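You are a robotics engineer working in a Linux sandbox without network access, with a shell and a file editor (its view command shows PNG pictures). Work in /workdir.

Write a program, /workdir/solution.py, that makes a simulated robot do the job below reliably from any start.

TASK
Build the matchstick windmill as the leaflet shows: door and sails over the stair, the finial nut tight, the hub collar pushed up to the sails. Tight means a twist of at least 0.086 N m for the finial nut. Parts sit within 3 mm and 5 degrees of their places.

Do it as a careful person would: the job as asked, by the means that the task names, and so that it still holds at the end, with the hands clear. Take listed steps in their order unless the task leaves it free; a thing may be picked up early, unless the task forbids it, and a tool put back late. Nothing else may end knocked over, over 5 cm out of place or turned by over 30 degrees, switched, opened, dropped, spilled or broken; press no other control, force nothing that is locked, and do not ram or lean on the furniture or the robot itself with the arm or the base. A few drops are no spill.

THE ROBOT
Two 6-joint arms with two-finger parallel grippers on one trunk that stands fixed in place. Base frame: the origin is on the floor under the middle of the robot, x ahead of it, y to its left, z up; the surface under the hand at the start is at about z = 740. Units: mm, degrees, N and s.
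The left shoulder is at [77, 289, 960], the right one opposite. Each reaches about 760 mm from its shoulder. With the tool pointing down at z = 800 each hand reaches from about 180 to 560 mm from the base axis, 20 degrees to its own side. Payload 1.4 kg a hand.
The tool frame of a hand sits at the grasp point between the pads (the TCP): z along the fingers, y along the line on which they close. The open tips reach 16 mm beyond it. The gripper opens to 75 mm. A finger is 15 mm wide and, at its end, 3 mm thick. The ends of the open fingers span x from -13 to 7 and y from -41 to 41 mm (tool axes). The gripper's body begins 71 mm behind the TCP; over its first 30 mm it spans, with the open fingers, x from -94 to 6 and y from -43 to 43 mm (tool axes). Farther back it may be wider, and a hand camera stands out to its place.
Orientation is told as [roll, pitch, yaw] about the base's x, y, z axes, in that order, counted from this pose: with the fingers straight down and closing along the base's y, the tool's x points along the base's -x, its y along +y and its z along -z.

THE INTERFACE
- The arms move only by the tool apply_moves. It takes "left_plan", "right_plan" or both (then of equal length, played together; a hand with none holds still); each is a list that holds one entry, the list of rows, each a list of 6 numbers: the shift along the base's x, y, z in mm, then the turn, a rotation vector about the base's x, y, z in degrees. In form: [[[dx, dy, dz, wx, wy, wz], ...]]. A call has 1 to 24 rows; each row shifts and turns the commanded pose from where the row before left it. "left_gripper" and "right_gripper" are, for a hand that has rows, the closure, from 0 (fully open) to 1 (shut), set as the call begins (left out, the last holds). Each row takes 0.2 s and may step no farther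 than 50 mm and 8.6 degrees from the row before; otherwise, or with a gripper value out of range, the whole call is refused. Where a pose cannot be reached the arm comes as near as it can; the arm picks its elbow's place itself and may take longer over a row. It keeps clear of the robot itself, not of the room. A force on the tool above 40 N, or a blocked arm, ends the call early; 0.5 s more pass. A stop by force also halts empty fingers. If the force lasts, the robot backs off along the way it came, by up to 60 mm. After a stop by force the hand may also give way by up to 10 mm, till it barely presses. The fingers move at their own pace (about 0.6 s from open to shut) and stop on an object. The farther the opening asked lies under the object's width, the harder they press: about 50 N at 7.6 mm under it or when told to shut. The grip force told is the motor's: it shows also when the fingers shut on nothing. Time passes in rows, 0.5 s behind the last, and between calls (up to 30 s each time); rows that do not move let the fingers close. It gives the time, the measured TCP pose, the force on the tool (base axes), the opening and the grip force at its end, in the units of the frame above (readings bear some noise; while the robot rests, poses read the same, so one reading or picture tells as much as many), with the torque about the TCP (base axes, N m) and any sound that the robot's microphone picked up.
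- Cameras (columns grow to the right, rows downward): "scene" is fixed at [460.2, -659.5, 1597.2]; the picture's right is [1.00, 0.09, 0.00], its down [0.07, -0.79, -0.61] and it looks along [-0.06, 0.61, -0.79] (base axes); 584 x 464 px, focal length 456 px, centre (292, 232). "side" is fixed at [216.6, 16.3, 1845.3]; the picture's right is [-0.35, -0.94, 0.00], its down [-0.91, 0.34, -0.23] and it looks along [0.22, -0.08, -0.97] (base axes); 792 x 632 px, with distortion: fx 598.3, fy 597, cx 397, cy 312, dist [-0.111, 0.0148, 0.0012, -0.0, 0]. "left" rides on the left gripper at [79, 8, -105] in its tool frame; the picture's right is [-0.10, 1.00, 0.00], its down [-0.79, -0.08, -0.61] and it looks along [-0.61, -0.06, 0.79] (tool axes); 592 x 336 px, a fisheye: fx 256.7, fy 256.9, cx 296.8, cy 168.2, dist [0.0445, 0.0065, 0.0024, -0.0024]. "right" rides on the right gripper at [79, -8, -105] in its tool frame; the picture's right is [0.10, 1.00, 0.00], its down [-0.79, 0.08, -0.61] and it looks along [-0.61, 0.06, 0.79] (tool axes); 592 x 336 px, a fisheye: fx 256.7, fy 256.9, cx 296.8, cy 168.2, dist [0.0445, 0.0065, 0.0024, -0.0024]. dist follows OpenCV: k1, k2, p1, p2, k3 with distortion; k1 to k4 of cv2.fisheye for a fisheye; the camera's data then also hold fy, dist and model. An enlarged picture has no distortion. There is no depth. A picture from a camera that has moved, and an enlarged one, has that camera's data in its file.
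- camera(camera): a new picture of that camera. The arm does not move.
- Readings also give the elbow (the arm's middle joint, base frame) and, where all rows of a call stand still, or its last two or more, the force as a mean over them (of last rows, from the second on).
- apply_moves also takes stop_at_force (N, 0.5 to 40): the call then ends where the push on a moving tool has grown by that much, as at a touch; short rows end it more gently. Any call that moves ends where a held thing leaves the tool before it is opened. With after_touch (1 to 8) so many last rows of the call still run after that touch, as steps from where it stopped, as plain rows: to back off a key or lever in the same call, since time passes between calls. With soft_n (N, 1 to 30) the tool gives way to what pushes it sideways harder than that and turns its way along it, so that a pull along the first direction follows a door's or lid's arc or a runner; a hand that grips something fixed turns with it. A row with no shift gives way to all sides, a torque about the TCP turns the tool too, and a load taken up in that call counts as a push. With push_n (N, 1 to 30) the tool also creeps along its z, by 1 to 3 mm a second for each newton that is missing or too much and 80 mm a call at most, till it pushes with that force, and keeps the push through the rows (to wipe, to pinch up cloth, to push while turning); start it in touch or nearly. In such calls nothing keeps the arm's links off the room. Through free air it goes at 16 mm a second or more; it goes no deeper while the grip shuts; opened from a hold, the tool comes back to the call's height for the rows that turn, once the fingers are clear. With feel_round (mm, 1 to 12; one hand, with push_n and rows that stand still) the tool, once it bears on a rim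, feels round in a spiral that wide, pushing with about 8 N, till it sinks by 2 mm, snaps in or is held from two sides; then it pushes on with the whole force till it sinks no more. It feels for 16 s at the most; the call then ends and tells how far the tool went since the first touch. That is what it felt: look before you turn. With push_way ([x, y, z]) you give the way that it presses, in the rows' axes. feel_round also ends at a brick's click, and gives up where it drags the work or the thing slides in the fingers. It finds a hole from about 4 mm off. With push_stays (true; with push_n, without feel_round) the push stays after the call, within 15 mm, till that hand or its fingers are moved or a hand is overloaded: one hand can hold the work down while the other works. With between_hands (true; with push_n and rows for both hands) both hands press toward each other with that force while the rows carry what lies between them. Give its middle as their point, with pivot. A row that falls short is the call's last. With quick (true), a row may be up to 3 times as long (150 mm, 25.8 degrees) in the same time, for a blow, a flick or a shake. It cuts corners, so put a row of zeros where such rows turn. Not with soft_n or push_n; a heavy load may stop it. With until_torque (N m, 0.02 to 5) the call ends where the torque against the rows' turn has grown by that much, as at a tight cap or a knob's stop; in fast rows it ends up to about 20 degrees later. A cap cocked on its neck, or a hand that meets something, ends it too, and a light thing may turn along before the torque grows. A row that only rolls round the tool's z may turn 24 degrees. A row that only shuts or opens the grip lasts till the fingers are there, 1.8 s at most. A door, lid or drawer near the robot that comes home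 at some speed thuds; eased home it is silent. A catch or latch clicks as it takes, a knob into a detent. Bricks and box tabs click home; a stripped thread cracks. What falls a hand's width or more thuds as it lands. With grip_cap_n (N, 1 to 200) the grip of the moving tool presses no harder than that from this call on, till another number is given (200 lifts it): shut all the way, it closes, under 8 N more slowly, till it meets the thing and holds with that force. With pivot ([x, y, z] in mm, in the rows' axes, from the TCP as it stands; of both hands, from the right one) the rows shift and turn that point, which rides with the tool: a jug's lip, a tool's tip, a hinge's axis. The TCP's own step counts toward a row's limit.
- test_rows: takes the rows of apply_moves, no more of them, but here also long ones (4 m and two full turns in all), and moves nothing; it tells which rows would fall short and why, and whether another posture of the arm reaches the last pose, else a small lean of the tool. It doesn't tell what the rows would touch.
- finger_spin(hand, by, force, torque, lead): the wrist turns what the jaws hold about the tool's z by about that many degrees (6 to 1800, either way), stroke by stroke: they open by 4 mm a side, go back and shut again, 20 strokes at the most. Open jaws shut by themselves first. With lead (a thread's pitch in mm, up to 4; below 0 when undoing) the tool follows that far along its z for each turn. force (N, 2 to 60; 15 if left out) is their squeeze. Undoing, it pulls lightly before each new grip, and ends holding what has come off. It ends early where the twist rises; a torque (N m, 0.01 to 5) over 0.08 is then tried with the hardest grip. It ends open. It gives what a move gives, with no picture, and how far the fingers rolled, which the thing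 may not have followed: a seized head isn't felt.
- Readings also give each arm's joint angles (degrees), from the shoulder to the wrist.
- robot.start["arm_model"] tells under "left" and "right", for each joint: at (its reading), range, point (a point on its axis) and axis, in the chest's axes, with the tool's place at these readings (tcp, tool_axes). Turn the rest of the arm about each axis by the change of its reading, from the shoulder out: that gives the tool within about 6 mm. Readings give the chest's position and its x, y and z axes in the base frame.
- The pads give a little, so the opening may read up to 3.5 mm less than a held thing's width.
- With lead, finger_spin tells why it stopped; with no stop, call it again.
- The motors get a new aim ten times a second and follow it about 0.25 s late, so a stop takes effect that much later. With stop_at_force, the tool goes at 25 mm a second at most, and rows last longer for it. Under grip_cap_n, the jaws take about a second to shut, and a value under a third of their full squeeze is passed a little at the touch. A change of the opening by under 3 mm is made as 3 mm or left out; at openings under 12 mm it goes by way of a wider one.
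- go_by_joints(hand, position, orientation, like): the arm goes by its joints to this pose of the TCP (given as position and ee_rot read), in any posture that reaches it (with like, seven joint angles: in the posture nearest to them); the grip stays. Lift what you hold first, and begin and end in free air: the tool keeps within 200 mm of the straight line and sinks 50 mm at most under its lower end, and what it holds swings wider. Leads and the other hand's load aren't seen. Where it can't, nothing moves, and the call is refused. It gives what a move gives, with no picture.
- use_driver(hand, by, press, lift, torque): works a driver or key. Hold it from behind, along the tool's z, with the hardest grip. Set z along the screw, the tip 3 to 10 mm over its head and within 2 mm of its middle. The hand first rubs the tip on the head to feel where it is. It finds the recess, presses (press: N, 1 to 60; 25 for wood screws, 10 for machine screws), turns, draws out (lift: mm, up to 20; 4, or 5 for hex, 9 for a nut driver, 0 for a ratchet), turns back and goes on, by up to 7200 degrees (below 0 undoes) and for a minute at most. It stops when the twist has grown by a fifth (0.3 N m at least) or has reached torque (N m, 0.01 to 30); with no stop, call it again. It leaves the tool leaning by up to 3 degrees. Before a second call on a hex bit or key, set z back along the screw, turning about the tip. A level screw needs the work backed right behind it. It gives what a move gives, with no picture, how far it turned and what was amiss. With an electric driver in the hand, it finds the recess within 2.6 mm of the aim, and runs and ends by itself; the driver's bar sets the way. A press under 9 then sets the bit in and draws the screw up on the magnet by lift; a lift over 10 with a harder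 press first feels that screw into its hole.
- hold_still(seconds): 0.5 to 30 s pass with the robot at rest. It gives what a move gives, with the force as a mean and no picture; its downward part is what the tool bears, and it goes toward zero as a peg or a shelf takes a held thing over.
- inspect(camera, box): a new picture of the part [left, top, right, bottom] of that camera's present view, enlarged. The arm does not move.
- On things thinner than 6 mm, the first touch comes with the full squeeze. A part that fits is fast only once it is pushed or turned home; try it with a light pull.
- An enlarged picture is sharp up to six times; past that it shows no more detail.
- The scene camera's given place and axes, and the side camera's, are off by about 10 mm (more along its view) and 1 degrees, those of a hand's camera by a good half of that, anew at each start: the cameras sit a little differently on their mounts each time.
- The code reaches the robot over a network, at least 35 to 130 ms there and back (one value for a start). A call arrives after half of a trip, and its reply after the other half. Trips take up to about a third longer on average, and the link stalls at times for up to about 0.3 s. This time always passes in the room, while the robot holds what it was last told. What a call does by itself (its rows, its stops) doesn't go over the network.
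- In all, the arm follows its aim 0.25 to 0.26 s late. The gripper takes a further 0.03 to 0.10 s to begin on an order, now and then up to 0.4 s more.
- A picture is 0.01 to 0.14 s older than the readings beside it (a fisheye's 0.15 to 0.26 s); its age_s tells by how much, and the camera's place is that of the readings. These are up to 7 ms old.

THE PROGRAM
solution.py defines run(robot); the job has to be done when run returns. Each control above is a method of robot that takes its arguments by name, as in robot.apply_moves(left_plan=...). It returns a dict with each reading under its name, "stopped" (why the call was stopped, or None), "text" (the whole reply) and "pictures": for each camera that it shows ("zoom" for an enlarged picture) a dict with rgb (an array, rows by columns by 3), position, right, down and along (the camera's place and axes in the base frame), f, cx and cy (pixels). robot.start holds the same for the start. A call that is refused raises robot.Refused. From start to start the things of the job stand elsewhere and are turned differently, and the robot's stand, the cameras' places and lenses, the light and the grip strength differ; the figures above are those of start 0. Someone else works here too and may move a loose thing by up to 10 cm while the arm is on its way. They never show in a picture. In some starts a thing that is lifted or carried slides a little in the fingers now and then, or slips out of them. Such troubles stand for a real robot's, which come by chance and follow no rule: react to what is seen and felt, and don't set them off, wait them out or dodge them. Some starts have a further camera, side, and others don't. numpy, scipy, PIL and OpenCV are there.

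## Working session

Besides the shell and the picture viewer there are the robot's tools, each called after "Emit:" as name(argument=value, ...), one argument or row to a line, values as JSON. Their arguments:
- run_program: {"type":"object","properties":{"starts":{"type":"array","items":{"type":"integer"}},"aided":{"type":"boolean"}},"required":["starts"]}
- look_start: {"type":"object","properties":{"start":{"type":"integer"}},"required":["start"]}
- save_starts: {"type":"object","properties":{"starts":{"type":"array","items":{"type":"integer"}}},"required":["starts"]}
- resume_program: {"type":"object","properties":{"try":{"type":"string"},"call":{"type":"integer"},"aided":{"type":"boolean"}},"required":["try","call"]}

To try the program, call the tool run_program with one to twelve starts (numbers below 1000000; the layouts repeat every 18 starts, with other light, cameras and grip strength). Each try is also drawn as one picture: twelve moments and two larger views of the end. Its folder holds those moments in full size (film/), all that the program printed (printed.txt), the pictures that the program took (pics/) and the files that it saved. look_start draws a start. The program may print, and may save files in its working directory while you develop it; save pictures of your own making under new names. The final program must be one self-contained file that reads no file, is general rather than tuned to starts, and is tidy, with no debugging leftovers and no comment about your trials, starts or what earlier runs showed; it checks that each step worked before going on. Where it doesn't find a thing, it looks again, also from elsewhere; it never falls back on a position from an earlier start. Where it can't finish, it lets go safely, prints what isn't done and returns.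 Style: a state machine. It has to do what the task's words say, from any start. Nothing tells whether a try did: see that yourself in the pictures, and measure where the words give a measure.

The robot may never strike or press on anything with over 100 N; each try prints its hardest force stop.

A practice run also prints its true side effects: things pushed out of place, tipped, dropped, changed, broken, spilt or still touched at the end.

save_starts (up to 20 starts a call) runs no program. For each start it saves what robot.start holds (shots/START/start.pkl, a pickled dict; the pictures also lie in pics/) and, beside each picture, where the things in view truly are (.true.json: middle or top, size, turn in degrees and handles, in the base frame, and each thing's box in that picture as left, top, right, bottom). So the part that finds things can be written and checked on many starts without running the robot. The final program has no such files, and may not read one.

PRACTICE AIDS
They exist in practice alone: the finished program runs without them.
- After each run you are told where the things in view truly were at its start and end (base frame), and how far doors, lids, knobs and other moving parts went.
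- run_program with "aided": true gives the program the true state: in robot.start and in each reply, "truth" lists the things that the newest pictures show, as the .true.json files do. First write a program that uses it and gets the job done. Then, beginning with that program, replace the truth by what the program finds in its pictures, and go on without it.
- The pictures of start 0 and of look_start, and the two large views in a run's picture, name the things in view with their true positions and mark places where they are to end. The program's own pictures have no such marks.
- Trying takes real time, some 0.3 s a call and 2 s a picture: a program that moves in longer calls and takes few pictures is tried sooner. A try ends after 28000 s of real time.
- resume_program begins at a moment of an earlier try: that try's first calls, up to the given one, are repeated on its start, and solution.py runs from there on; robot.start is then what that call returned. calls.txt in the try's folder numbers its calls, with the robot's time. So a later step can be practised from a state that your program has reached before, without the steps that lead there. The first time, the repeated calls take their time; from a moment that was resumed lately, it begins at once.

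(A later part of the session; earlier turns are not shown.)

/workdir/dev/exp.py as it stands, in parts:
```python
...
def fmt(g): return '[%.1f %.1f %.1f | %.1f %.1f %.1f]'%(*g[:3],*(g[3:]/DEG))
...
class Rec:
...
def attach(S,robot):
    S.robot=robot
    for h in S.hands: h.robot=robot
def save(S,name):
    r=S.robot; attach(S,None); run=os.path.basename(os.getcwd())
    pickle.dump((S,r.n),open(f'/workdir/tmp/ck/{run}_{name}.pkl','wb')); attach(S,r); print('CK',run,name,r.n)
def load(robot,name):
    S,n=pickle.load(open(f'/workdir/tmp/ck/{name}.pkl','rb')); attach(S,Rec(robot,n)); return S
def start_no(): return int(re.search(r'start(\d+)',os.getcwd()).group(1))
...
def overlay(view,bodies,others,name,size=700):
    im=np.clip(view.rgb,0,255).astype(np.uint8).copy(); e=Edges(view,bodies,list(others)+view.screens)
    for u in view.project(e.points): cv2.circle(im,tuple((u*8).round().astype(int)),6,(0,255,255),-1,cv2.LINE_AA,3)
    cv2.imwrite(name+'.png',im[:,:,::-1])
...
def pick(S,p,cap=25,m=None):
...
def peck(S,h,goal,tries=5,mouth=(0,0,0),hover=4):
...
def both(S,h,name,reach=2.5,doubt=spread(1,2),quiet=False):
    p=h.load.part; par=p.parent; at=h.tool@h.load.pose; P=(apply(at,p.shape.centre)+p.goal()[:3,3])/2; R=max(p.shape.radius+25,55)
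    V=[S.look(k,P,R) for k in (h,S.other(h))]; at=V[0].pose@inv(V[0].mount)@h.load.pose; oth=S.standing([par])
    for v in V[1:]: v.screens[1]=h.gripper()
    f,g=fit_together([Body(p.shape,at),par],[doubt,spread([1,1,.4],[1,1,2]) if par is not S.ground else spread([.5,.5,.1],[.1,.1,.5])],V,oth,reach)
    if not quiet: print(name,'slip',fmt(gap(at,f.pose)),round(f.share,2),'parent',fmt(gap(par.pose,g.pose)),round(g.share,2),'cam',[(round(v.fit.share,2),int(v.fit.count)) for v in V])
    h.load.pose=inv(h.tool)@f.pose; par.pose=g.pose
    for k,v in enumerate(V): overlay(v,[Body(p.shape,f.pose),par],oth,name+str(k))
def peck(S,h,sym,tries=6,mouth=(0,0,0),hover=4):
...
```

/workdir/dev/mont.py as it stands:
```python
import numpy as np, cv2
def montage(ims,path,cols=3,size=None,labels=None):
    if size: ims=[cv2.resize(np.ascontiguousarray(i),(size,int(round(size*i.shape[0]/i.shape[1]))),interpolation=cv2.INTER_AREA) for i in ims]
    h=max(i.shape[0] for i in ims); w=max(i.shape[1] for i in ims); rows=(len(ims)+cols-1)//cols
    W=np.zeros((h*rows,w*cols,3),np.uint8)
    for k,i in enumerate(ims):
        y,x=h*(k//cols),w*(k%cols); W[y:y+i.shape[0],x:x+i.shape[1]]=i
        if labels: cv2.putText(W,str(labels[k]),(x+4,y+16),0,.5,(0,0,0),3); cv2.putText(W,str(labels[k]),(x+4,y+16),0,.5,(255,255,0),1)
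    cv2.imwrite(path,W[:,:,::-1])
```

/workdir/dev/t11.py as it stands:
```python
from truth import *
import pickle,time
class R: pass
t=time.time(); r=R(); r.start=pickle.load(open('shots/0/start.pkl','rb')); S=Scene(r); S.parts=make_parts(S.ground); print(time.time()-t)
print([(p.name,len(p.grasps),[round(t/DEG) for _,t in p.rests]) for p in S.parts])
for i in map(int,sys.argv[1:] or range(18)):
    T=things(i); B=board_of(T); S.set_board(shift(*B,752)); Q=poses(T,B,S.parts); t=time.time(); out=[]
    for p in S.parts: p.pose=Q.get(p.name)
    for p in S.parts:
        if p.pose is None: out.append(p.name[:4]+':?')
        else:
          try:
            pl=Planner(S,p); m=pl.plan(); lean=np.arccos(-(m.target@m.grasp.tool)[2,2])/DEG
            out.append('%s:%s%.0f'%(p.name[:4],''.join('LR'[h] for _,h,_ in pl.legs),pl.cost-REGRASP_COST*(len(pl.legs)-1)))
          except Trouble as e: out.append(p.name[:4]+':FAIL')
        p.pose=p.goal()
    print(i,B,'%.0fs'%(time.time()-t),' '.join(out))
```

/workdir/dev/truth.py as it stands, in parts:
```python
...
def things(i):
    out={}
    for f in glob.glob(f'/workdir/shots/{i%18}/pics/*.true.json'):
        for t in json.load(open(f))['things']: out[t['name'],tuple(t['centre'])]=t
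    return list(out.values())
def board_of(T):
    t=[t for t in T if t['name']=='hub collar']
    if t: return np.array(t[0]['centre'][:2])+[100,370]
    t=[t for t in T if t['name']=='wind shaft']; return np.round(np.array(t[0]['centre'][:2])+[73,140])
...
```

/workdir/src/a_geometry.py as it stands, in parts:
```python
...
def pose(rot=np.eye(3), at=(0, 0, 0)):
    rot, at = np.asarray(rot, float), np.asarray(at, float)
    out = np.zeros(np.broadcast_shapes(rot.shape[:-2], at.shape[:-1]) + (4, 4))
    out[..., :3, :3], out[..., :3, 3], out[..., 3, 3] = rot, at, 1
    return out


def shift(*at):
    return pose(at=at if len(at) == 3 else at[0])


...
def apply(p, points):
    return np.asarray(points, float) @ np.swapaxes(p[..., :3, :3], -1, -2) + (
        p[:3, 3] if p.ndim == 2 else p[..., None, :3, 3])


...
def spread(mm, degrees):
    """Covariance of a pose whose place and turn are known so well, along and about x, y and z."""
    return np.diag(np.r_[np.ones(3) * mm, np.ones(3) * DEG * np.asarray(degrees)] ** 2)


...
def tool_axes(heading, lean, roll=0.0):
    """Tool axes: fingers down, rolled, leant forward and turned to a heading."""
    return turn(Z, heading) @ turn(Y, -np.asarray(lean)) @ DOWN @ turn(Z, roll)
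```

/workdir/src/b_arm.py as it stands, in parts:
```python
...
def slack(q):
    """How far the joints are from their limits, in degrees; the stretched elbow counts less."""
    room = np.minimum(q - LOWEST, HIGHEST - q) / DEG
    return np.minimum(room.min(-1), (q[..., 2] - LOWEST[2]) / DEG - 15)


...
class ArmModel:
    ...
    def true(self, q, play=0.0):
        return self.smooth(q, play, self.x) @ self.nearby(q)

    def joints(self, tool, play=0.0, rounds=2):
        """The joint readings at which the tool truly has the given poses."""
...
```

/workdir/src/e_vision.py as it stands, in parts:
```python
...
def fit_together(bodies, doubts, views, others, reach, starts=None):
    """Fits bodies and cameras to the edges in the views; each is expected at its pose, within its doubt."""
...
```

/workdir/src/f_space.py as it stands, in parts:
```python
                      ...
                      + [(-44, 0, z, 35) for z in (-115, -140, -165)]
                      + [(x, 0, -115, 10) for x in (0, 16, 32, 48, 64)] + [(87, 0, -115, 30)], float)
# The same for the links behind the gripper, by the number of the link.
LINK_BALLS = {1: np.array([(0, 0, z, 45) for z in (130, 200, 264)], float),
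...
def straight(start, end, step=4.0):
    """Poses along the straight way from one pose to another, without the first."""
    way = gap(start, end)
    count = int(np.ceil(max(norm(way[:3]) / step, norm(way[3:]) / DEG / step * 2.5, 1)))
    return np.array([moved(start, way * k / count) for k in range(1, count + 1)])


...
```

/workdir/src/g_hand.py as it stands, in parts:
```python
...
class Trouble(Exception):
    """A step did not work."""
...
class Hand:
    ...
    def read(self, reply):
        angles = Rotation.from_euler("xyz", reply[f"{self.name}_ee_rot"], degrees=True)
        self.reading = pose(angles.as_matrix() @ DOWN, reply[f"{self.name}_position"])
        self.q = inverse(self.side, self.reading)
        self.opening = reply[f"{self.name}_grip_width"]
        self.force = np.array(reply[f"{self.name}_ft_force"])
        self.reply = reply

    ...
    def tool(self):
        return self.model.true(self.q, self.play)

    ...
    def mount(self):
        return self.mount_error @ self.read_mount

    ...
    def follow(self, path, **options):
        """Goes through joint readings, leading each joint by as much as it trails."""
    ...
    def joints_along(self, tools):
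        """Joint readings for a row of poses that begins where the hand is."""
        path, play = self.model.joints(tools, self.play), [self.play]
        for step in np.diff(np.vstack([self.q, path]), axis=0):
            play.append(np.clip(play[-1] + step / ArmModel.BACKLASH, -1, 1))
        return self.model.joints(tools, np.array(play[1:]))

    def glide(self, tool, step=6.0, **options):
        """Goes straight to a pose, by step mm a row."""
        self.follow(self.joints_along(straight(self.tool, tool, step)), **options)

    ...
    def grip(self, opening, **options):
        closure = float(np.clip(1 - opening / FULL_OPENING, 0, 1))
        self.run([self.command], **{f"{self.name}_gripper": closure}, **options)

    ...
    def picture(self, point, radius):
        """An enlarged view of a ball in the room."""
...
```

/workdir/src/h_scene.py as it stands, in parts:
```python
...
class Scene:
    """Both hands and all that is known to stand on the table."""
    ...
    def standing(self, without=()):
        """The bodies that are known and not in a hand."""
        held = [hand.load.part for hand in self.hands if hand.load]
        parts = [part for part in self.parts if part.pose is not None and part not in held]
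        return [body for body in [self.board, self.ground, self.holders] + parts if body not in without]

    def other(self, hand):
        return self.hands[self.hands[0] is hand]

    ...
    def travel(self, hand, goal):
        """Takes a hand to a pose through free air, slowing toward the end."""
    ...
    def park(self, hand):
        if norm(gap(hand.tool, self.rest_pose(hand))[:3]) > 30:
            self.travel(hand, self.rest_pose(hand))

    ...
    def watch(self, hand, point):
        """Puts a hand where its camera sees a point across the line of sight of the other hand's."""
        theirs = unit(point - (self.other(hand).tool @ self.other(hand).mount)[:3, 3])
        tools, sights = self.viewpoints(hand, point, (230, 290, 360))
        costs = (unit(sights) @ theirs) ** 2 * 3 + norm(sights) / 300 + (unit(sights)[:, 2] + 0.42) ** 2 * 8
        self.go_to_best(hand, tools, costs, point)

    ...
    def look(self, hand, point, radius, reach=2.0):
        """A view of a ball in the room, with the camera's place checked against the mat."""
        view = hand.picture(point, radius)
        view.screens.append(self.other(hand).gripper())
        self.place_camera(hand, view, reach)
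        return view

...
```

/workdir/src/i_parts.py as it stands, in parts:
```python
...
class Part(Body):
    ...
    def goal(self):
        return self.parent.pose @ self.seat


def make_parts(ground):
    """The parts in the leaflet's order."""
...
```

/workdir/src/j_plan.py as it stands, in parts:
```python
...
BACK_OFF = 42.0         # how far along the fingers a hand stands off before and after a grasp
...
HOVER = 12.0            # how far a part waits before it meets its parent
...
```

View /workdir/tmp/a.png

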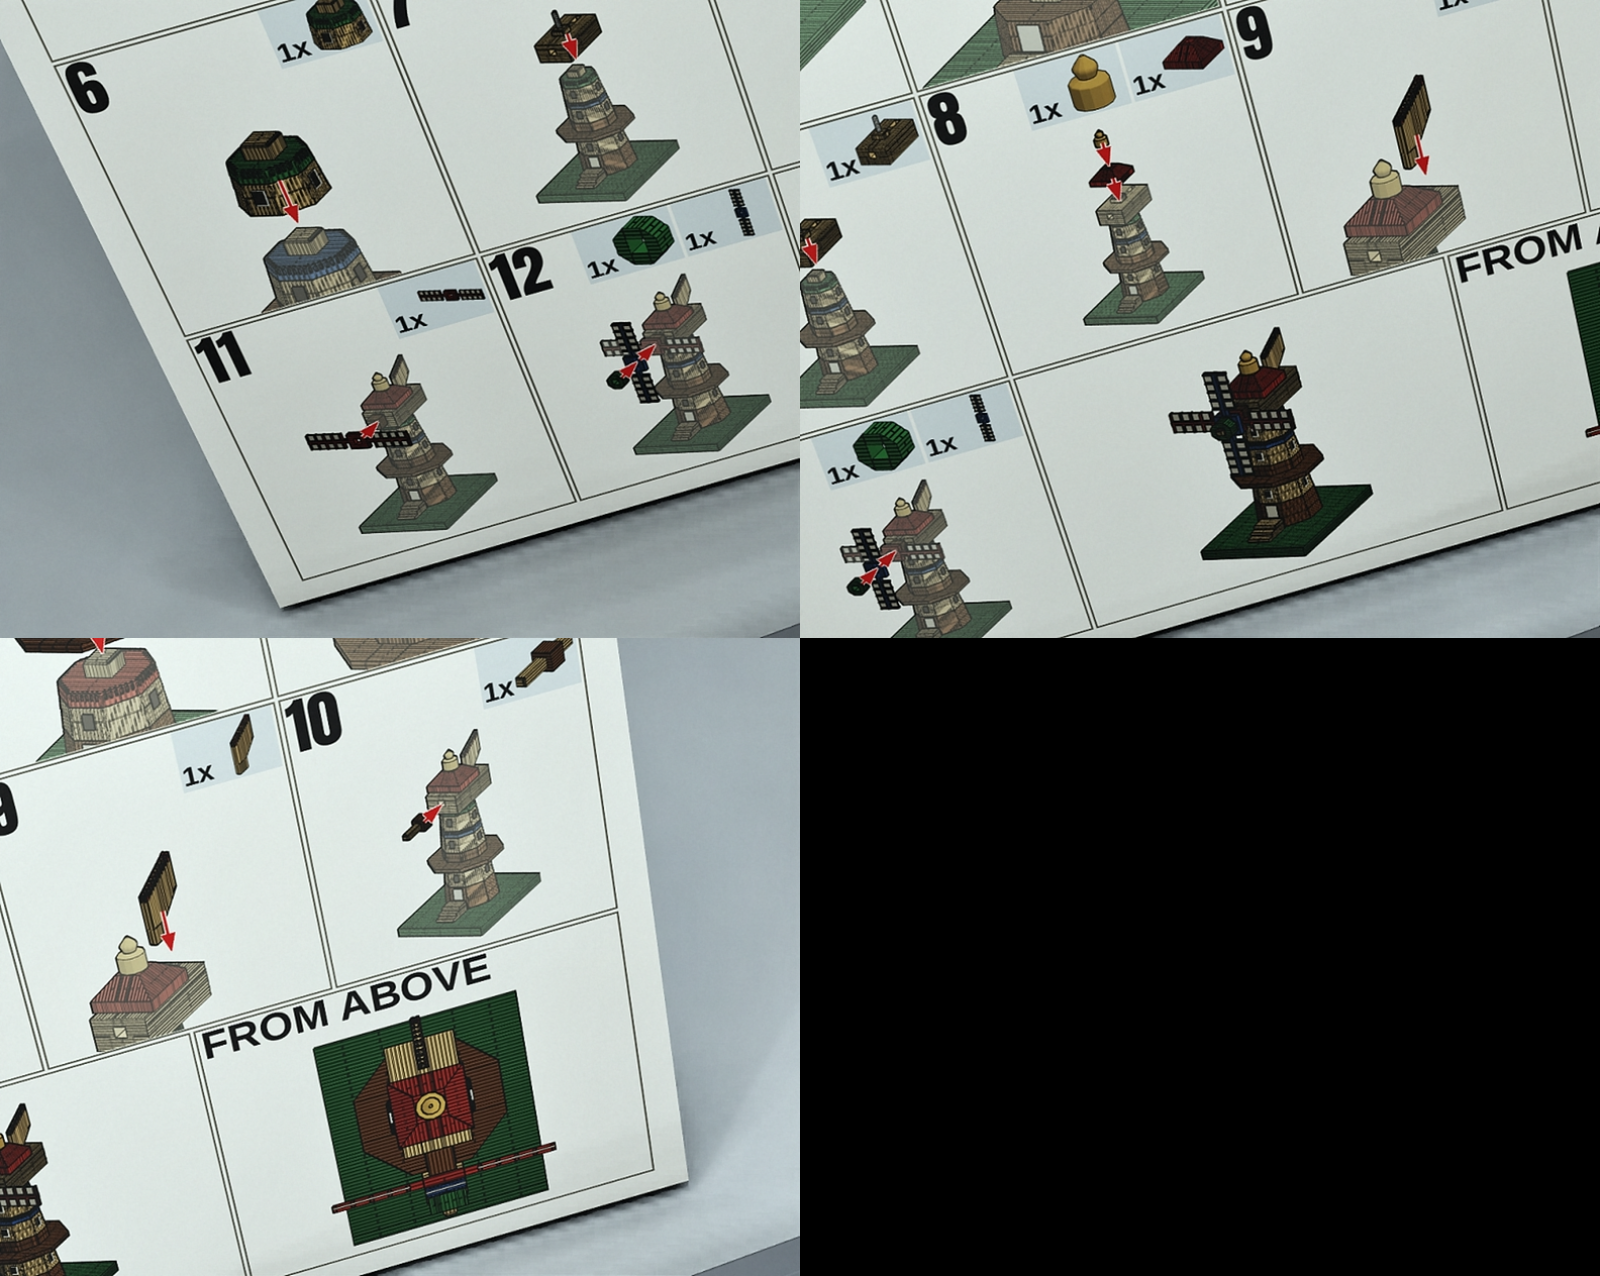

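```bash
cd /workdir; export OMP_NUM_THREADS=1 OPENBLAS_NUM_THREADS=1; (python3 dev/t11.py 0 2 3 4 5 6 9 > tmp/o1.txt 2>&1 &) ; python3 dev/t11.py 1 7 8 10 11 13 16 17 > tmp/o2.txt 2>&1; sleep 5; cat tmp/o1.txt; tail -n +3 tmp/o2.txt
```

```text
3.37632417678833
[('stair', 109, [65, 25, 25, 23, 6, 23]), ('door tier', 408, [62, 22, 22, 22, 22, 22, 22, 22, 22, 5, 5, 5, 5, 13, 13, 13, 13, 15]), ('wide tier', 408, [60, 22, 22, 7, 16, 15]), ('gallery', 360, [80, 6, 14, 18]), ('medium tier', 396, [57, 22, 22, 11, 19, 16]), ('narrow tier', 396, [54, 22, 22, 13, 16]), ('head', 102, [56, 32, 32, 18, 18, 18, 19]), ('roof', 220, [65, 7, 38]), ('finial nut', 816, [48, 9]), ('tail vane', 144, [10, 80, 80, 9, 8]), ('wind shaft', 272, [34, 6]), ('red sail', 128, [16, 73]), ('blue sail', 128, [16, 73]), ('hub collar', 544, [23, 61, 23])]
0 [474.  30.] 2s stai:L7 door:L2 wide:L2 gall:L2 medi:L2 narr:L2 head:R7 roof:FAIL fini:FAIL tail:FAIL wind:R7 red :R14 blue:L24 hub :R7
2 [374.  80.] 4s stai:LL9 door:L4 wide:L1 gall:L1 medi:L1 narr:L1 head:L1 roof:L10 fini:FAIL tail:R10 wind:L6 red :R16 blue:FAIL hub :R12
3 [374. 180.] 3s stai:L4 door:L1 wide:L1 gall:L1 medi:L2 narr:L1 head:FAIL roof:FAIL fini:FAIL tail:FAIL wind:L6 red :FAIL blue:FAIL hub :L8
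4 [374.  30.] 1s stai:L5 door:L1 wide:L1 gall:L2 medi:L1 narr:L1 head:R2 roof:R11 fini:R7 tail:R4 wind:L6 red :FAIL blue:FAIL hub :R6
5 [474.  80.] 4s stai:LL10 door:L2 wide:L2 gall:L2 medi:L2 narr:L2 head:R27 roof:RL19 fini:FAIL tail:FAIL wind:L6 red :L13 blue:FAIL hub :R11
6 [424. 180.] 2s stai:L10 door:L1 wide:L2 gall:L2 medi:L1 narr:L1 head:RL6 roof:R17 fini:R9 tail:FAIL wind:L6 red :L11 blue:FAIL hub :L8
9 [474. 130.] 3s stai:L10 door:L2 wide:L2 gall:L2 medi:L2 narr:L2 head:RL13 roof:L8 fini:FAIL tail:FAIL wind:L7 red :L13 blue:FAIL hub :R14
1 [474.  30.] 3s stai:LL10 door:L2 wide:R2 gall:L2 medi:L2 narr:L2 head:LL4 roof:L9 fini:R10 tail:FAIL wind:R7 red :R13 blue:L24 hub :R7
7 [424. 180.] 2s stai:L4 door:L1 wide:L1 gall:L1 medi:L1 narr:L1 head:L2 roof:L11 fini:R11 tail:FAIL wind:L6 red :L18 blue:FAIL hub :L8
8 [474.  80.] 3s stai:LL10 door:L5 wide:L2 gall:L2 medi:L2 narr:L2 head:RL6 roof:R15 fini:R24 tail:FAIL wind:L6 red :L11 blue:FAIL hub :R11
10 [524. 180.] 3s stai:LL10 door:L2 wide:L2 gall:L3 medi:L2 narr:L2 head:FAIL roof:FAIL fini:L8 tail:FAIL wind:L6 red :FAIL blue:FAIL hub :R10
11 [474. 230.] 4s stai:LL9 door:L2 wide:L1 gall:L2 medi:L1 narr:L2 head:L11 roof:L8 fini:FAIL tail:FAIL wind:L6 red :L12 blue:FAIL hub :L6
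13 [424.  80.] 3s stai:L5 door:L2 wide:L1 gall:L1 medi:L1 narr:L2 head:R8 roof:RL18 fini:FAIL tail:FAIL wind:L6 red :L11 blue:FAIL hub :R11
16 [424.  80.] 2s stai:FAIL door:L2 wide:L1 gall:L1 medi:R2 narr:L2 head:L12 roof:L9 fini:L9 tail:FAIL wind:L6 red :FAIL blue:FAIL hub :R11
17 [474.  30.] 2s stai:L6 door:L2 wide:L2 gall:L2 medi:L2 narr:L2 head:R15 roof:L14 fini:R7 tail:FAIL wind:R7 red :FAIL blue:L24 hub :R7
```

```bash
cd /workdir; export OMP_NUM_THREADS=1 OPENBLAS_NUM_THREADS=1; python3 dev/t12.py 0 roof fini tail wind red blue hub | cut -c1-230
```

```text
roof
   start L 0 ok 0 []
   start R 10 ok 0 ['38:-6.4 fix3 0 [-1, -38, -24, 0]', '38:-7.2 fix3 0 [-1, -38, -24, 0]', '46:-8.2 fix3 0 [6, -41, -33, 0]']
   goal L 32 ok 32 ['70:5.0 head 0 [6, -25, 16, 0]', '70:5.0 head 0 [6, -25, 16, 0]', '60:5.0 head 0 [6, -25, 16, 0]']
   goal R 22 ok 22 ['70:5.0 head 0 [6, -25, 16, 0]', '70:5.0 head 0 [6, -25, 16, 0]', '60:5.0 head 0 [6, -25, 16, 0]']
finial nut
   start L 69 ok 1 ['40:3.6 fix3 0 [6, 14, 16, 0]', '42:0.1 fix3 0 [6, 14, 16, 0]', '33:-0.0 fix3 0 [6, 14, 16, 0]']
   start R 65 ok 3 ['40:3.6 fix3 0 [6, 14, 16, 0]', '30:3.5 fix3 0 [6, 14, 16, 0]', '20:3.4 fix3 0 [6, 14, 16, 0]']
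   goal L 66 ok 65 ['30:4.2 roof 0 [6, -12, 16, 0]', '50:4.1 roof 0 [6, -12, 16, 0]', '50:4.1 roof 0 [6, 12, 16, 0]']
   goal R 50 ok 48 ['50:4.1 roof 0 [6, -12, 16, 0]', '50:4.1 roof 0 [6, -12, 16, 0]', '70:4.1 roof 0 [6, -12, 16, 0]']
tail vane
   start L 0 ok 0 []
   start R 14 ok 8 ['10:11.0 fix4 0 [6, 6, 16, 0]', '20:9.9 fix4 0 [6, 6, 16, 0]', '30:9.0 fix4 0 [6, 6, 16, 0]']
   goal L 12 ok 3 ['40:8.5 head 0 [6, 6, 16, 0]', '50:5.7 finial nut 3 [6, -6, 2, 0]', '40:3.3 finial nut 2 [6, 6, 2, 0]']
   goal R 10 ok 1 ['50:5.7 finial nut 3 [6, -6, 2, 0]', '60:1.0 finial nut 3 [6, -6, -3, 0]', '50:0.0 finial nut 3 [6, -6, 16, 0]']
wind shaft
   start L 16 ok 8 ['50:4.9 fix3 0 [6, 11, 16, 0]', '40:4.6 fix3 0 [6, 11, 16, 0]', '30:4.5 fix3 0 [6, 11, 16, 0]']
   start R 18 ok 14 ['50:4.9 fix3 0 [6, 11, 16, 0]', '40:4.6 fix3 0 [6, 11, 16, 0]', '0:4.5 fix3 0 [-7, 11, 16, 0]']
   goal L 20 ok 17 ['80:4.3 head 0 [-7, 14, 16, 0]', '90:4.3 head 0 [-7, 14, 16, 0]', '40:4.2 head 0 [-7, 14, 16, 0]']
   goal R 24 ok 18 ['90:4.5 head 0 [6, 14, 16, 0]', '90:4.5 head 0 [6, 14, 16, 0]', '90:4.3 head 0 [-7, 14, 16, 0]']
red sail
   start L 0 ok 0 []
   start R 14 ok 10 ['0:8.7 blue sail 0 [87, 0, -115, 30]', '0:8.6 blue sail 0 [87, 0, -115, 30]', '10:7.3 blue sail 2 [87, 0, -115, 30]']
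   goal L 16 ok 16 ['90:6.8 wind shaft 0 [-3, 15, 16, 0]', '90:6.8 wind shaft 0 [-3, 15, 16, 0]', '80:6.8 wind shaft 0 [6, -15, 16, 0]']
   goal R 14 ok 14 ['90:6.8 wind shaft 0 [-3, 15, 16, 0]', '90:6.8 wind shaft 0 [-3, 15, 16, 0]', '80:6.8 wind shaft 0 [6, -15, 16, 0]']
blue sail
   start L 24 ok 14 ['90:18.4 fix4 0 [-23, 22, -9, 0]', '90:18.4 fix4 0 [-23, 22, -9, 0]', '90:16.0 fix3 3 [-6, -32, -84, 18]']
   start R 0 ok 0 []
   goal L 5 ok 5 ['90:2.9 red sail 0 [-9, -15, 13, 0]', '90:2.9 red sail 0 [-9, -15, 13, 0]', '90:2.8 red sail 0 [-7, -15, 16, 0]']
   goal R 8 ok 8 ['90:3.0 red sail 0 [-3, 15, 16, 0]', '90:2.9 red sail 0 [-9, -15, 13, 0]', '90:2.9 red sail 0 [-9, -15, 13, 0]']
hub collar
   start L 38 ok 0 ['46:-4.7 fix3 0 [-7, -17, 16, 0]', '52:-5.3 fix3 0 [6, 17, 16, 0]', '57:-5.4 fix3 0 [6, 17, 16, 0]']
   start R 36 ok 12 ['10:5.3 fix3 0 [-7, 14, 16, 0]', '10:4.3 fix3 0 [-7, 14, 16, 0]', '20:4.1 fix3 0 [-7, 14, 16, 0]']
   goal L 48 ok 38 ['90:3.5 blue sail 0 [-7, 14, 16, 0]', '90:3.5 blue sail 0 [-7, 14, 16, 0]', '90:3.5 blue sail 0 [-3, 17, 16, 0]']
   goal R 52 ok 42 ['90:3.5 blue sail 0 [-7, 14, 16, 0]', '90:3.5 blue sail 0 [-7, 14, 16, 0]', '90:3.5 blue sail 0 [-7, 14, 16, 0]']
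```

```bash
cd /workdir
cat > solution.py <<'E'
import sys; sys.path.insert(0,'/workdir/dev')
from exp import *
def run(robot):
    S=load(robot,'017_start0_three'); h=S.hands[0]; S.park(S.hands[1])
    ball=np.array([87.,0,-115])
    for lean,roll in ((58,0),(75,0),(92,0),(80,35),(80,-35)):
        R=tool_axes(0,lean*DEG,roll*DEG); T=pose(R,np.array([440,305,752+30+25])-R@ball)
        print(lean,roll,h.model.joints(T)/DEG)
        if slack(h.model.joints(T))<2: continue
        S.travel(h,T); out=[]
        path=h.joints_along(straight(h.tool,shift(0,0,-55)@T,2.5))
        for k in range(4,len(path),2):
            h.follow(list(path[k-2 if k>4 else 0:k])); z=apply(h.tool,ball)[2]-752; want=apply(h.model.true(path[k-1],h.play),ball)[2]-752
            out.append('%.0f/%.1f/%.0f'%(want,z,h.force[2]))
            if z-want>8: break
        print('   ',' '.join(out),'tip',apply(h.tool,(6,0,16))[2].round()-752)
        if lean==75:
            o=S.hands[1]; P=apply(h.tool,ball); v=o.picture(P,100); cv2.imwrite('cam.png',v.rgb[:,:,::-1])
        h.glide(T)
E
```

```text
(no output)
```

Emit:
resume_program(
  try="017_start0",
  call=161,
)

```text
start 0: the program ran to its end; ended at 290 s after 45 calls; force stops 0; side effects: none; picture: runs/021_start0/film.png
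truly, at the start (base frame, mm): door tier middle [522.0, 294.0, 772.0], turned -36.0 degrees; wide tier middle [306.0, 31.0, 768.0], turned -115.0 degrees; mill gallery middle [343.0, 188.0, 766.0], turned 92.0 degrees; medium tier middle [562.0, 138.0, 772.0], turned -32.0 degrees; narrow tier middle [513.0, 434.0, 772.0], turned -128.0 degrees; door stair middle [599.0, 263.0, 758.0], turned -99.0 degrees; mill head middle [529.0, -172.0, 781.0], turned -40.0 degrees; mill roof middle [594.0, -401.0, 759.0], turned 0.0 degrees; tail vane middle [543.0, -335.0, 778.0], turned -90.0 degrees; wind shaft middle [401.0, -110.0, 760.0], turned -90.0 degrees; sail arm middle [493.0, -302.0, 764.0], turned -94.0 degrees; sail arm middle [374.0, -245.0, 818.0], turned 178.0 degrees; hub collar middle [374.0, -340.0, 763.0], turned -90.0 degrees; finial nut middle [557.0, -95.0, 761.0], turned -7.0 degrees; rubbing cork middle [319.0, -532.0, 771.0], turned -90.0 degrees; burnisher middle [389.0, -532.0, 779.0], turned -90.0 degrees
truly, at the end (base frame, mm): door tier middle [498.0, 30.0, 784.0], turned -89.0 degrees; wide tier middle [498.0, 30.0, 814.0], turned 1.0 degrees; mill gallery middle [343.0, 188.0, 766.0], turned 92.0 degrees; medium tier middle [562.0, 138.0, 772.0], turned -32.0 degrees; narrow tier middle [513.0, 434.0, 772.0], turned -128.0 degrees; door stair middle [450.0, 31.0, 770.0], turned -91.0 degrees; mill head middle [529.0, -172.0, 781.0], turned -40.0 degrees; mill roof middle [594.0, -401.0, 759.0], turned 0.0 degrees; tail vane middle [544.0, -335.0, 778.0], turned -90.0 degrees; wind shaft middle [401.0, -110.0, 760.0], turned -90.0 degrees; sail arm middle [493.0, -302.0, 764.0], turned -94.0 degrees; sail arm middle [374.0, -245.0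, 818.0], turned 171.0 degrees; hub collar middle [374.0, -340.0, 763.0], turned -90.0 degrees; finial nut middle [557.0, -98.0, 760.0], turned -90.0 degrees; rubbing cork middle [319.0, -532.0, 771.0], turned -90.0 degrees; burnisher middle [389.0, -532.0, 779.0], turned -90.0 degrees
58 0 [ -3.85  32.81 121.74 -35.76  85.81  -0.88]
    46/46.8/2 41/41.6/2 36/36.6/2 31/32.4/3 26/26.9/2 20/22.1/2 15/15.3/3 10/10.3/3 5/8.3/5 tip 9.0
75 0 [ -4.27  29.64 135.45 -63.37  84.98  -0.08]
    45/43.9/3 40/40.3/3 35/36.3/3 30/30.7/2 25/25.8/2 20/20.9/2 15/15.8/2 10/12.0/5 5/11.6/10 tip 58.0
[ WARN:0@15.668] global loadsave.cpp:1063 imwrite_ Unsupported depth image for selected encoder is fallbacked to CV_8U.
92 0 [ -4.8   33.54 145.94 -94.76  84.31   1.07]
80 35 [  8.94  35.54 138.84 -77.51  98.05 -32.23]
    44/46.1/2 40/39.8/3 34/33.9/2 30/29.2/3 25/25.1/2 20/19.7/3 15/14.5/3 10/11.2/3 5/9.4/4 tip 52.0
80 -35 [-17.42  36.6  136.23 -75.73  71.87  32.7 ]
    46/46.8/2 41/40.0/2 36/34.4/2 31/31.2/3 27/26.2/2 22/22.3/2 17/19.8/4 12/19.2/9 7/19.1/15 tip 66.0
```

```bash
cd /workdir; export OMP_NUM_THREADS=1 OPENBLAS_NUM_THREADS=1; python3 - <<'E'
import sys; sys.path.insert(0,'dev')
from exp import *
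S,n=pickle.load(open('tmp/ck/017_start0_three.pkl','rb'))
for h in S.hands: print(h.read_mount[:3,3],h.mount[:3,3])
for i in range(1,8):
    class R: pass
    r=R(); r.start=pickle.load(open(f'shots/{i}/start.pkl','rb')); S=Scene(r); print([h.read_mount[:3,3] for h in S.hands])
E
```

```text
[  79.45    9.05 -104.27] [  82.84   12.11 -102.6 ]
[  78.6    -7.17 -104.59] [  80.17   -6.54 -110.66]
[array([  79.93,    6.28, -103.95]), array([  80.08,   -7.79, -104.87])]
[array([  80.67,    6.92, -103.95]), array([  80.19,   -7.75, -104.54])]
[array([  80.33,    7.35, -104.  ]), array([  80.03,   -7.4 , -104.72])]
[array([  79.97,    8.81, -103.85]), array([  78.87,   -6.7 , -104.53])]
[array([  80.33,    7.51, -104.27]), array([  79.97,   -7.4 , -104.67])]
[array([  78.74,    6.19, -103.92]), array([  79.59,   -8.72, -104.91])]
[array([  80.54,    7.81, -104.02]), array([  79.79,   -7.11, -105.01])]
```

View /workdir/runs/021_start0/cam.png

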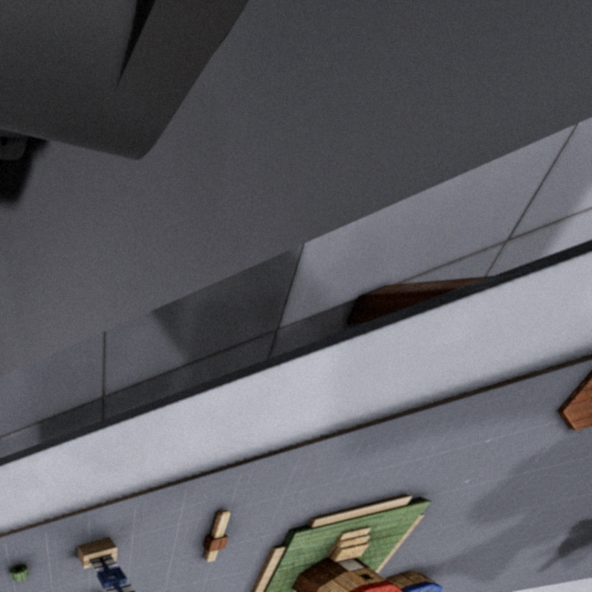

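```bash
cd /workdir; export OMP_NUM_THREADS=1; ls runs/021_start0/film; python3 - <<'E'
import sys; sys.path.insert(0,'dev')
from mont import *
a=cv2.imread('shots/0/pics/000_scene.png')[20:150,190:340,::-1]
import glob
fs=sorted(glob.glob('runs/021_start0/film/*.png'))
ims=[cv2.resize(a,(600,520),interpolation=cv2.INTER_CUBIC)]+[cv2.imread(f)[:,:,::-1] for f in (fs[-6],fs[-4])]
print([i.shape for i in ims])
montage(ims,'tmp/a.png',3,520)
E
```

```text
00_232s.png
01_232s.png
02_245s.png
03_245s.png
04_258s.png
05_258s.png
06_272s.png
07_272s.png
08_287s.png
09_287s.png
10_290s.png
11_290s.png
[(520, 600, 3), (400, 640, 3), (400, 640, 3)]
```

View /workdir/tmp/a.png

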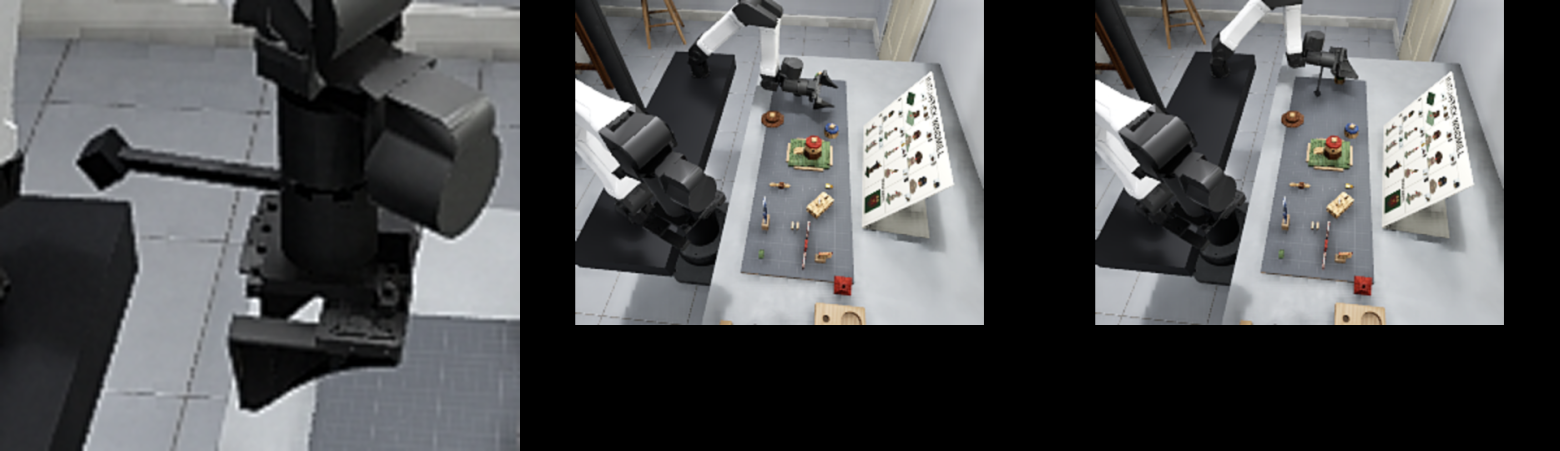

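```bash
cd /workdir; export OMP_NUM_THREADS=1 OPENBLAS_NUM_THREADS=1
python3 - <<'E'
s=open('src/f_space.py').read()
s=s.replace("+ [(x, 0, -115, 10) for x in (0, 16, 32, 48, 64)] + [(87, 0, -115, 30)], float)","+ [(x, 0, -115, 10) for x in (0, 16, 32, 48, 64)]\n                      + [(86, y, -114, 17) for y in (-8, 8)], float)")
open('src/f_space.py','w').write(s)
E
(python3 dev/t11.py 0 2 3 4 5 6 9 12 14 > tmp/o1.txt 2>&1 &) ; python3 dev/t11.py 1 7 8 10 11 13 15 16 17 > tmp/o2.txt 2>&1; sleep 5; tail -n +3 tmp/o1.txt | sed 's/door.*narr:[LR0-9]*//'; tail -n +3 tmp/o2.txt| sed 's/door.*narr:[LR0-9]*//'
python3 - <<'E'
import sys; sys.path.insert(0,'dev')
from truth import *
for i in range(18):
    T=things(i); B=board_of(T); seen=set(); o=[]
    for t in T:
        n=t['name']
        if n in('mill head','mill roof','finial nut','door stair') or n=='sail arm' and t['centre'][2]<800:
            if n in seen: continue
            seen.add(n); c=np.array(t['centre']); o.append((n[-4:],'%d,%d,%d y%d t%d'%(c[0],c[1],c[2],t['yaw'],t['tilt'])))
    print(i,B,' | '.join('%s %s'%a for a in sorted(o)))
E
```

```text
0 [474.  30.] 2s stai:L6  head:R3 roof:FAIL fini:FAIL tail:R9 wind:R7 red :R13 blue:L24 hub :R7
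2 [374.  80.] 4s stai:LL9  head:L1 roof:L8 fini:R8 tail:R6 wind:L6 red :R16 blue:FAIL hub :R12
3 [374. 180.] 3s stai:L4  head:FAIL roof:RL15 fini:L8 tail:L14 wind:L6 red :FAIL blue:FAIL hub :L8
4 [374.  30.] 1s stai:L5  head:R2 roof:R10 fini:R7 tail:R3 wind:L6 red :L12 blue:FAIL hub :R6
5 [474.  80.] 4s stai:LL10  head:R18 roof:R15 fini:FAIL tail:FAIL wind:L6 red :L13 blue:FAIL hub :R11
6 [424. 180.] 2s stai:L10  head:L5 roof:R17 fini:R9 tail:FAIL wind:L6 red :L11 blue:FAIL hub :L8
9 [474. 130.] 3s stai:L10  head:R23 roof:L8 fini:FAIL tail:FAIL wind:L7 red :L13 blue:FAIL hub :R14
12 [474. 130.] 5s stai:LL9  head:RL22 roof:RL19 fini:FAIL tail:FAIL wind:L6 red :L17 blue:FAIL hub :R14
14 [374. 180.] 4s stai:LL9  head:L4 roof:R12 fini:FAIL tail:L14 wind:L6 red :L12 blue:FAIL hub :L8
1 [474.  30.] 3s stai:LL10  head:LL3 roof:L8 fini:R10 tail:R9 wind:R7 red :R12 blue:L24 hub :R7
7 [424. 180.] 2s stai:L4  head:L2 roof:L9 fini:R11 tail:FAIL wind:L6 red :L18 blue:FAIL hub :L8
8 [474.  80.] 3s stai:LL10  head:RL6 roof:R15 fini:R24 tail:FAIL wind:L6 red :L11 blue:FAIL hub :R11
10 [524. 180.] 3s stai:LL10  head:FAIL roof:RL24 fini:L8 tail:FAIL wind:L6 red :FAIL blue:FAIL hub :R10
11 [474. 230.] 4s stai:LL9  head:L3 roof:L8 fini:FAIL tail:FAIL wind:L6 red :L12 blue:FAIL hub :L6
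13 [424.  80.] 2s stai:L5  head:R4 roof:R18 fini:FAIL tail:R11 wind:L6 red :L11 blue:FAIL hub :R11
15 [474. 130.] 3s stai:L5  head:L2 roof:R20 fini:L13 tail:FAIL wind:L6 red :L22 blue:FAIL hub :R14
16 [424.  80.] 2s stai:FAIL  head:R8 roof:L9 fini:L9 tail:R11 wind:L6 red :FAIL blue:FAIL hub :R11
17 [474.  30.] 1s stai:L6  head:R15 roof:L9 fini:R7 tail:R9 wind:R7 red :FAIL blue:L24 hub :R7
0 [474.  30.]  arm 493,-302,764 y-94 t0 |  nut 557,-95,761 y-7 t90 | head 529,-172,781 y-40 t0 | roof 594,-401,759 y0 t24 | tair 599,263,758 y-99 t0
1 [474.  30.]  arm 539,-220,764 y-11 t0 |  nut 467,-102,761 y18 t90 | head 306,-56,778 y100 t13 | roof 363,-163,763 y-71 t0 | tair 347,380,758 y103 t0
2 [374.  80.]  arm 378,-171,764 y-56 t0 |  nut 312,-169,761 y15 t90 | head 210,-70,778 y155 t18 | roof 464,-168,763 y-134 t0 | tair 273,356,758 y97 t0
3 [374. 180.]  arm 565,-173,743 y-101 t90 |  nut 520,175,761 y122 t90 | head 343,-298,760 y-98 t90 | roof 452,-254,759 y63 t17 | tair 377,392,758 y-152 t0
4 [374.  30.]  arm 297,-210,764 y178 t0 |  nut 514,-278,761 y106 t90 | head 421,-105,781 y-101 t0 | roof 421,-183,763 y111 t0 | tair 268,225,758 y-65 t0
5 [474.  80.]  arm 453,-151,764 y-170 t0 |  nut 326,-155,760 y19 t90 | head 605,-39,781 y-167 t0 | roof 591,-336,763 y-143 t0 | tair 342,263,758 y56 t0
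6 [424. 180.]  arm 545,31,764 y-98 t0 |  nut 387,9,761 y14 t90 | head 467,17,781 y175 t0 | roof 589,-182,759 y-66 t17 | tair 257,228,752 y-154 t35
7 [424. 180.]  arm 499,33,764 y156 t0 |  nut 255,-168,748 y142 t90 | head 349,-19,781 y-175 t0 | roof 502,-125,763 y-157 t0 | tair 340,334,758 y177 t0
8 [474.  80.]  arm 337,-5,764 y104 t0 |  nut 401,-329,761 y139 t90 | head 621,-282,781 y69 t0 | roof 510,-335,763 y17 t0 | tair 357,335,758 y143 t0
9 [474. 130.]  arm 398,19,764 y176 t0 |  nut 595,95,761 y-141 t90 | head 613,-209,781 y-179 t0 | roof 467,-81,763 y69 t0 | tair 494,430,758 y172 t0
10 [524. 180.]  arm 609,-43,764 y108 t0 |  nut 399,115,761 y-33 t90 | head 684,-163,779 y111 t16 | roof 486,-251,760 y162 t20 | tair 363,483,754 y100 t32
11 [474. 230.]  arm 529,-35,764 y24 t0 |  nut 675,-82,748 y175 t90 | head 489,113,781 y-35 t0 | roof 319,-198,759 y39 t23 | tair 363,294,758 y45 t0
12 [474. 130.]  arm 402,-218,764 y85 t0 |  nut 425,-121,761 y-111 t90 | head 590,-15,781 y56 t0 | roof 557,-169,763 y179 t0 | tair 365,235,758 y53 t0
13 [424.  80.]  arm 327,-93,764 y-176 t0 |  nut 257,-54,749 y120 t90 | head 276,100,781 y-7 t0 | roof 529,-160,763 y149 t0 | tair 406,360,758 y-32 t0
14 [374. 180.]  arm 217,-138,752 y-87 t0 |  nut 495,185,761 y15 t90 | head 391,-124,781 y171 t0 | roof 533,-105,760 y150 t20 | tair 334,283,758 y55 t0
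15 [474. 130.]  arm 502,-191,764 y-171 t0 |  nut 582,9,761 y-167 t90 | head 380,-77,781 y-143 t0 | roof 637,-146,759 y-78 t19 | tair 324,235,758 y-115 t0
16 [424.  80.]  arm 322,-363,748 y10 t113 |  nut 250,-102,752 y-149 t0 | head 469,-90,781 y6 t0 | roof 566,-2,763 y0 t0 | tair 381,520,746 y-104 t0
17 [474.  30.]  arm 647,-223,743 y95 t90 |  nut 473,-342,761 y-85 t90 | head 514,-278,781 y-102 t0 | roof 515,-140,763 y64 t0 | tair 442,167,758 y-170 t0
```

```bash
cd /workdir; cat >> dev/exp.py <<'E'
def load(robot,name):
    S,n=pickle.load(open(f'/workdir/tmp/ck/{name}.pkl','rb')); attach(S,Rec(robot,n))
    old=S.parts; S.parts=make_parts(S.ground)
    for a,b in zip(old,S.parts):
        b.pose,b.doubt,b.built=a.pose,a.doubt,a.built
        for h in S.hands:
            if h.load and h.load.part is a: h.load.part=b
    return S
def nearest_sym(p,at):
    return max(p.symmetries,key=lambda s:np.trace((p.goal()@s)[:3,:3].T@at[:3,:3]))
def release(S,h,opening,goal):
    p=h.load.part; sym=nearest_sym(p,goal); h.grip(opening); p.pose=goal; h.load=None; h.glide(h.tool@shift(0,0,-BACK_OFF)); check(S,p)
def check(S,p,name=None,reach=3):
    V=[S.look(k,p.centre,p.shape.radius+30) for k in S.hands]; par=p.parent; sym=nearest_sym(p,p.pose); a=par.pose
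    f,g=fit_together([p,par],[spread(2,3),spread(.7,1)],V,S.standing([p,par]),reach); p.pose,par.pose=f.pose,g.pose
    print('final rel',fmt(gap(p.goal()@sym,p.pose)),'parent moved',fmt(gap(a,par.pose)),round(f.share,2),round(g.share,2))
    for k,v in enumerate(V): overlay(v,[p,par],S.standing([p,par]),(name or p.name[:4])+'_left%d'%k)
def put(S,h,opening,sym=None):
    p=h.load.part; sym=nearest_sym(p,h.tool@h.load.pose)
    if not peck(S,h,sym): raise Trouble('peck')
    h.glide(shift(2*p.way)@p.goal()@sym@inv(h.load.pose),3); print('down',fmt(gap(p.goal()@sym,h.tool@h.load.pose)),h.force)
    release(S,h,opening,p.goal()@sym)
def fetch(S,p):
    m=pick(S,p); h=m.hand
    S.travel(h,shift(-p.way*(p.depth+HOVER))@m.target@inv(h.load.pose)); S.watch(S.other(h),p.goal()[:3,3]+15*Z); return m
E
sed -i "s/'cam',\[(round(v.fit.share,2),int(v.fit.count)) for v in V\]/'cam',['%.2f %d'%(v.fit.share,v.fit.count) for v in V]/" dev/exp.py
cat > solution.py <<'E'
import sys; sys.path.insert(0,'/workdir/dev')
from exp import *
def run(robot):
    S=load(robot,'020_start0_narr'); put(S,S.hands[0],58)
    m=fetch(S,S.parts[6]); put(S,m.hand,m.leave_opening); save(S,'head_on')
    m=fetch(S,S.parts[10]); save(S,'shaft'); both(S,m.hand,'shaft')
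E
```

```text
(no output)
```

Emit:
resume_program(
  try="020_start0",
  call=262,
)

```text
start 0: the program crashed; ended at 435 s after 36 calls; force stops 0; side effects: mill head is still touched; picture: runs/022_start0/film.png
truly, at the start (base frame, mm): door tier middle [522.0, 294.0, 772.0], turned -36.0 degrees; wide tier middle [306.0, 31.0, 768.0], turned -115.0 degrees; mill gallery middle [343.0, 188.0, 766.0], turned 92.0 degrees; medium tier middle [562.0, 138.0, 772.0], turned -32.0 degrees; narrow tier middle [513.0, 434.0, 772.0], turned -128.0 degrees; door stair middle [599.0, 263.0, 758.0], turned -99.0 degrees; mill head middle [529.0, -172.0, 781.0], turned -40.0 degrees; mill roof middle [594.0, -401.0, 759.0], turned 0.0 degrees; tail vane middle [543.0, -335.0, 778.0], turned -90.0 degrees; wind shaft middle [401.0, -110.0, 760.0], turned -90.0 degrees; sail arm middle [493.0, -302.0, 764.0], turned -94.0 degrees; sail arm middle [374.0, -245.0, 818.0], turned 178.0 degrees; hub collar middle [374.0, -340.0, 763.0], turned -90.0 degrees; finial nut middle [557.0, -95.0, 761.0], turned -7.0 degrees; rubbing cork middle [319.0, -532.0, 771.0], turned -90.0 degrees; burnisher middle [389.0, -532.0, 779.0], turned -90.0 degrees
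truly, at the end (base frame, mm): door tier middle [498.0, 30.0, 784.0], turned -89.0 degrees; wide tier middle [498.0, 31.0, 814.0], turned 2.0 degrees; mill gallery middle [499.0, 31.0, 838.0], turned 2.0 degrees; medium tier middle [499.0, 31.0, 862.0], turned 2.0 degrees; narrow tier middle [499.0, 31.0, 892.0], turned -178.0 degrees; door stair middle [450.0, 31.0, 770.0], turned -91.0 degrees; mill head middle [528.0, -171.0, 810.0], turned -41.0 degrees; mill roof middle [594.0, -401.0, 759.0], turned 0.0 degrees; tail vane middle [544.0, -335.0, 778.0], turned -90.0 degrees; wind shaft middle [401.0, -110.0, 760.0], turned -90.0 degrees; sail arm middle [493.0, -302.0, 764.0], turned -94.0 degrees; sail arm middle [374.0, -245.0, 818.0], turned 169.0 degrees; hub collar middle [374.0, -340.0, 763.0], turned -90.0 degrees; finial nut middle [557.0, -98.0, 760.0], turned -90.0 degrees; mill ground middle [489.0, 30.0, 763.0], turned -90.0 degrees; windmill kit board middle [474.0, 30.0, 759.0], turned -90.0 degrees
narr_hover slip [0.1 -0.4 0.6 | -0.1 -0.3 0.1] 0.49 parent [-0.0 0.1 -0.3 | -0.9 -0.0 0.2] 0.45 cam ['0.73 96', '0.62 36']
 peck J2 n3 [0.3 0.1 14.4 | 0.8 -0.2 -0.2] [0.7 0.5 10.8 | 1.0 0.0 -0.1] [-4.5  1.9  2. ]
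narr_hover slip [-0.1 0.0 -0.3 | -0.3 0.1 -0.0] 0.5 parent [-0.1 0.3 -0.1 | -0.3 0.0 -0.0] 0.44 cam ['0.70 92', '0.62 44']
 peck J2 n3 [-0.2 0.2 12.5 | 0.2 0.0 0.0] [0.2 -0.1 10.8 | 0.2 0.1 -0.0] [-3.8  2.3  3. ]
narr_hover slip [0.0 0.4 0.1 | -0.1 0.1 -0.1] 0.49 parent [0.6 -0.3 0.2 | -0.1 0.1 0.0] 0.42 cam ['0.72 98', '0.64 45']
 peck J2 n4 [0.5 -0.4 13.4 | -0.2 0.1 -0.1] [-0.6 0.6 0.4 | 0.4 1.2 -0.0] [-2.2  1.5  0.8]
down [1.0 -0.1 -1.0 | 0.0 -0.1 0.1] [ 4.5 -1.6  0.9]
final rel [0.4 0.2 0.4 | 0.4 -0.6 0.7] parent moved [-0.5 1.0 0.2 | 0.3 0.2 -0.4] 0.91 0.98
== head right 40 56 False lean 40 [  8.3   40.83 104.5    2.33  63.49 -31.71] [ 58.98  49.25  87.56   5.96 106.49  26.09]
head_pre [-0.3 -0.3 -0.2 | -0.0 0.1 0.3] 0.89 201 cam 0.82 168
miss [-2.6 -0.1 -2.2 | -0.2 0.6 0.1]
head_lifted slip [1.1 1.1 0.7 | 0.3 -0.1 -0.6] 0.74 136 cam 0.8 271 open 39.8
Traceback (most recent call last):
  File "solution.py", line 5, in run
    m=fetch(S,S.parts[6]); put(S,m.hand,m.leave_opening); save(S,'head_on')
  File "/workdir/dev/exp.py", line 133, in fetch
    S.travel(h,shift(-p.way*(p.depth+HOVER))@m.target@inv(h.load.pose)); S.watch(S.other(h),p.goal()[:3,3]+15*Z); return m
    ~~~~~~~~^^^^^^^^^^^^^^^^^^^^^^^^^^^^^^^^^^^^^^^^^^^^^^^^^^^^^^^^^^^
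  File "/workdir/src/h_scene.py", line 107, in travel
    for corner in self.route(hand, goal):
                  ~~~~~~~~~~^^^^^^^^^^^^
  File "/workdir/src/h_scene.py", line 102, in route
    raise NoWay(f"the {hand.name} arm finds no free way")
h_scene.NoWay: the right arm finds no free way
```

```bash
cd /workdir; export OMP_NUM_THREADS=1; cat > dev/m.py <<'E'
# montage: python3 dev/m.py cols size files...
import sys; sys.path.insert(0,'/workdir/dev')
from mont import *
fs=sys.argv[3:]
montage([cv2.imread(f)[:,:,::-1] for f in fs],'/workdir/tmp/a.png',int(sys.argv[1]),int(sys.argv[2]),[f.split('/')[-1][:-4] for f in fs])
E
python3 dev/m.py 4 380 runs/020_start0/narr_hover[01].png runs/022_start0/narr_hover[01].png; tail -n 42 runs/022_start0/calls.txt | head -8 | cut -c1-150
```

```text
257 372.1 s apply_moves
258 373.3 s apply_moves
259 375.1 s apply_moves
260 375.2 s inspect
261 380.4 s apply_moves
262 384.1 s apply_moves
263 389.0 s apply_moves
264 389.1 s inspect
```

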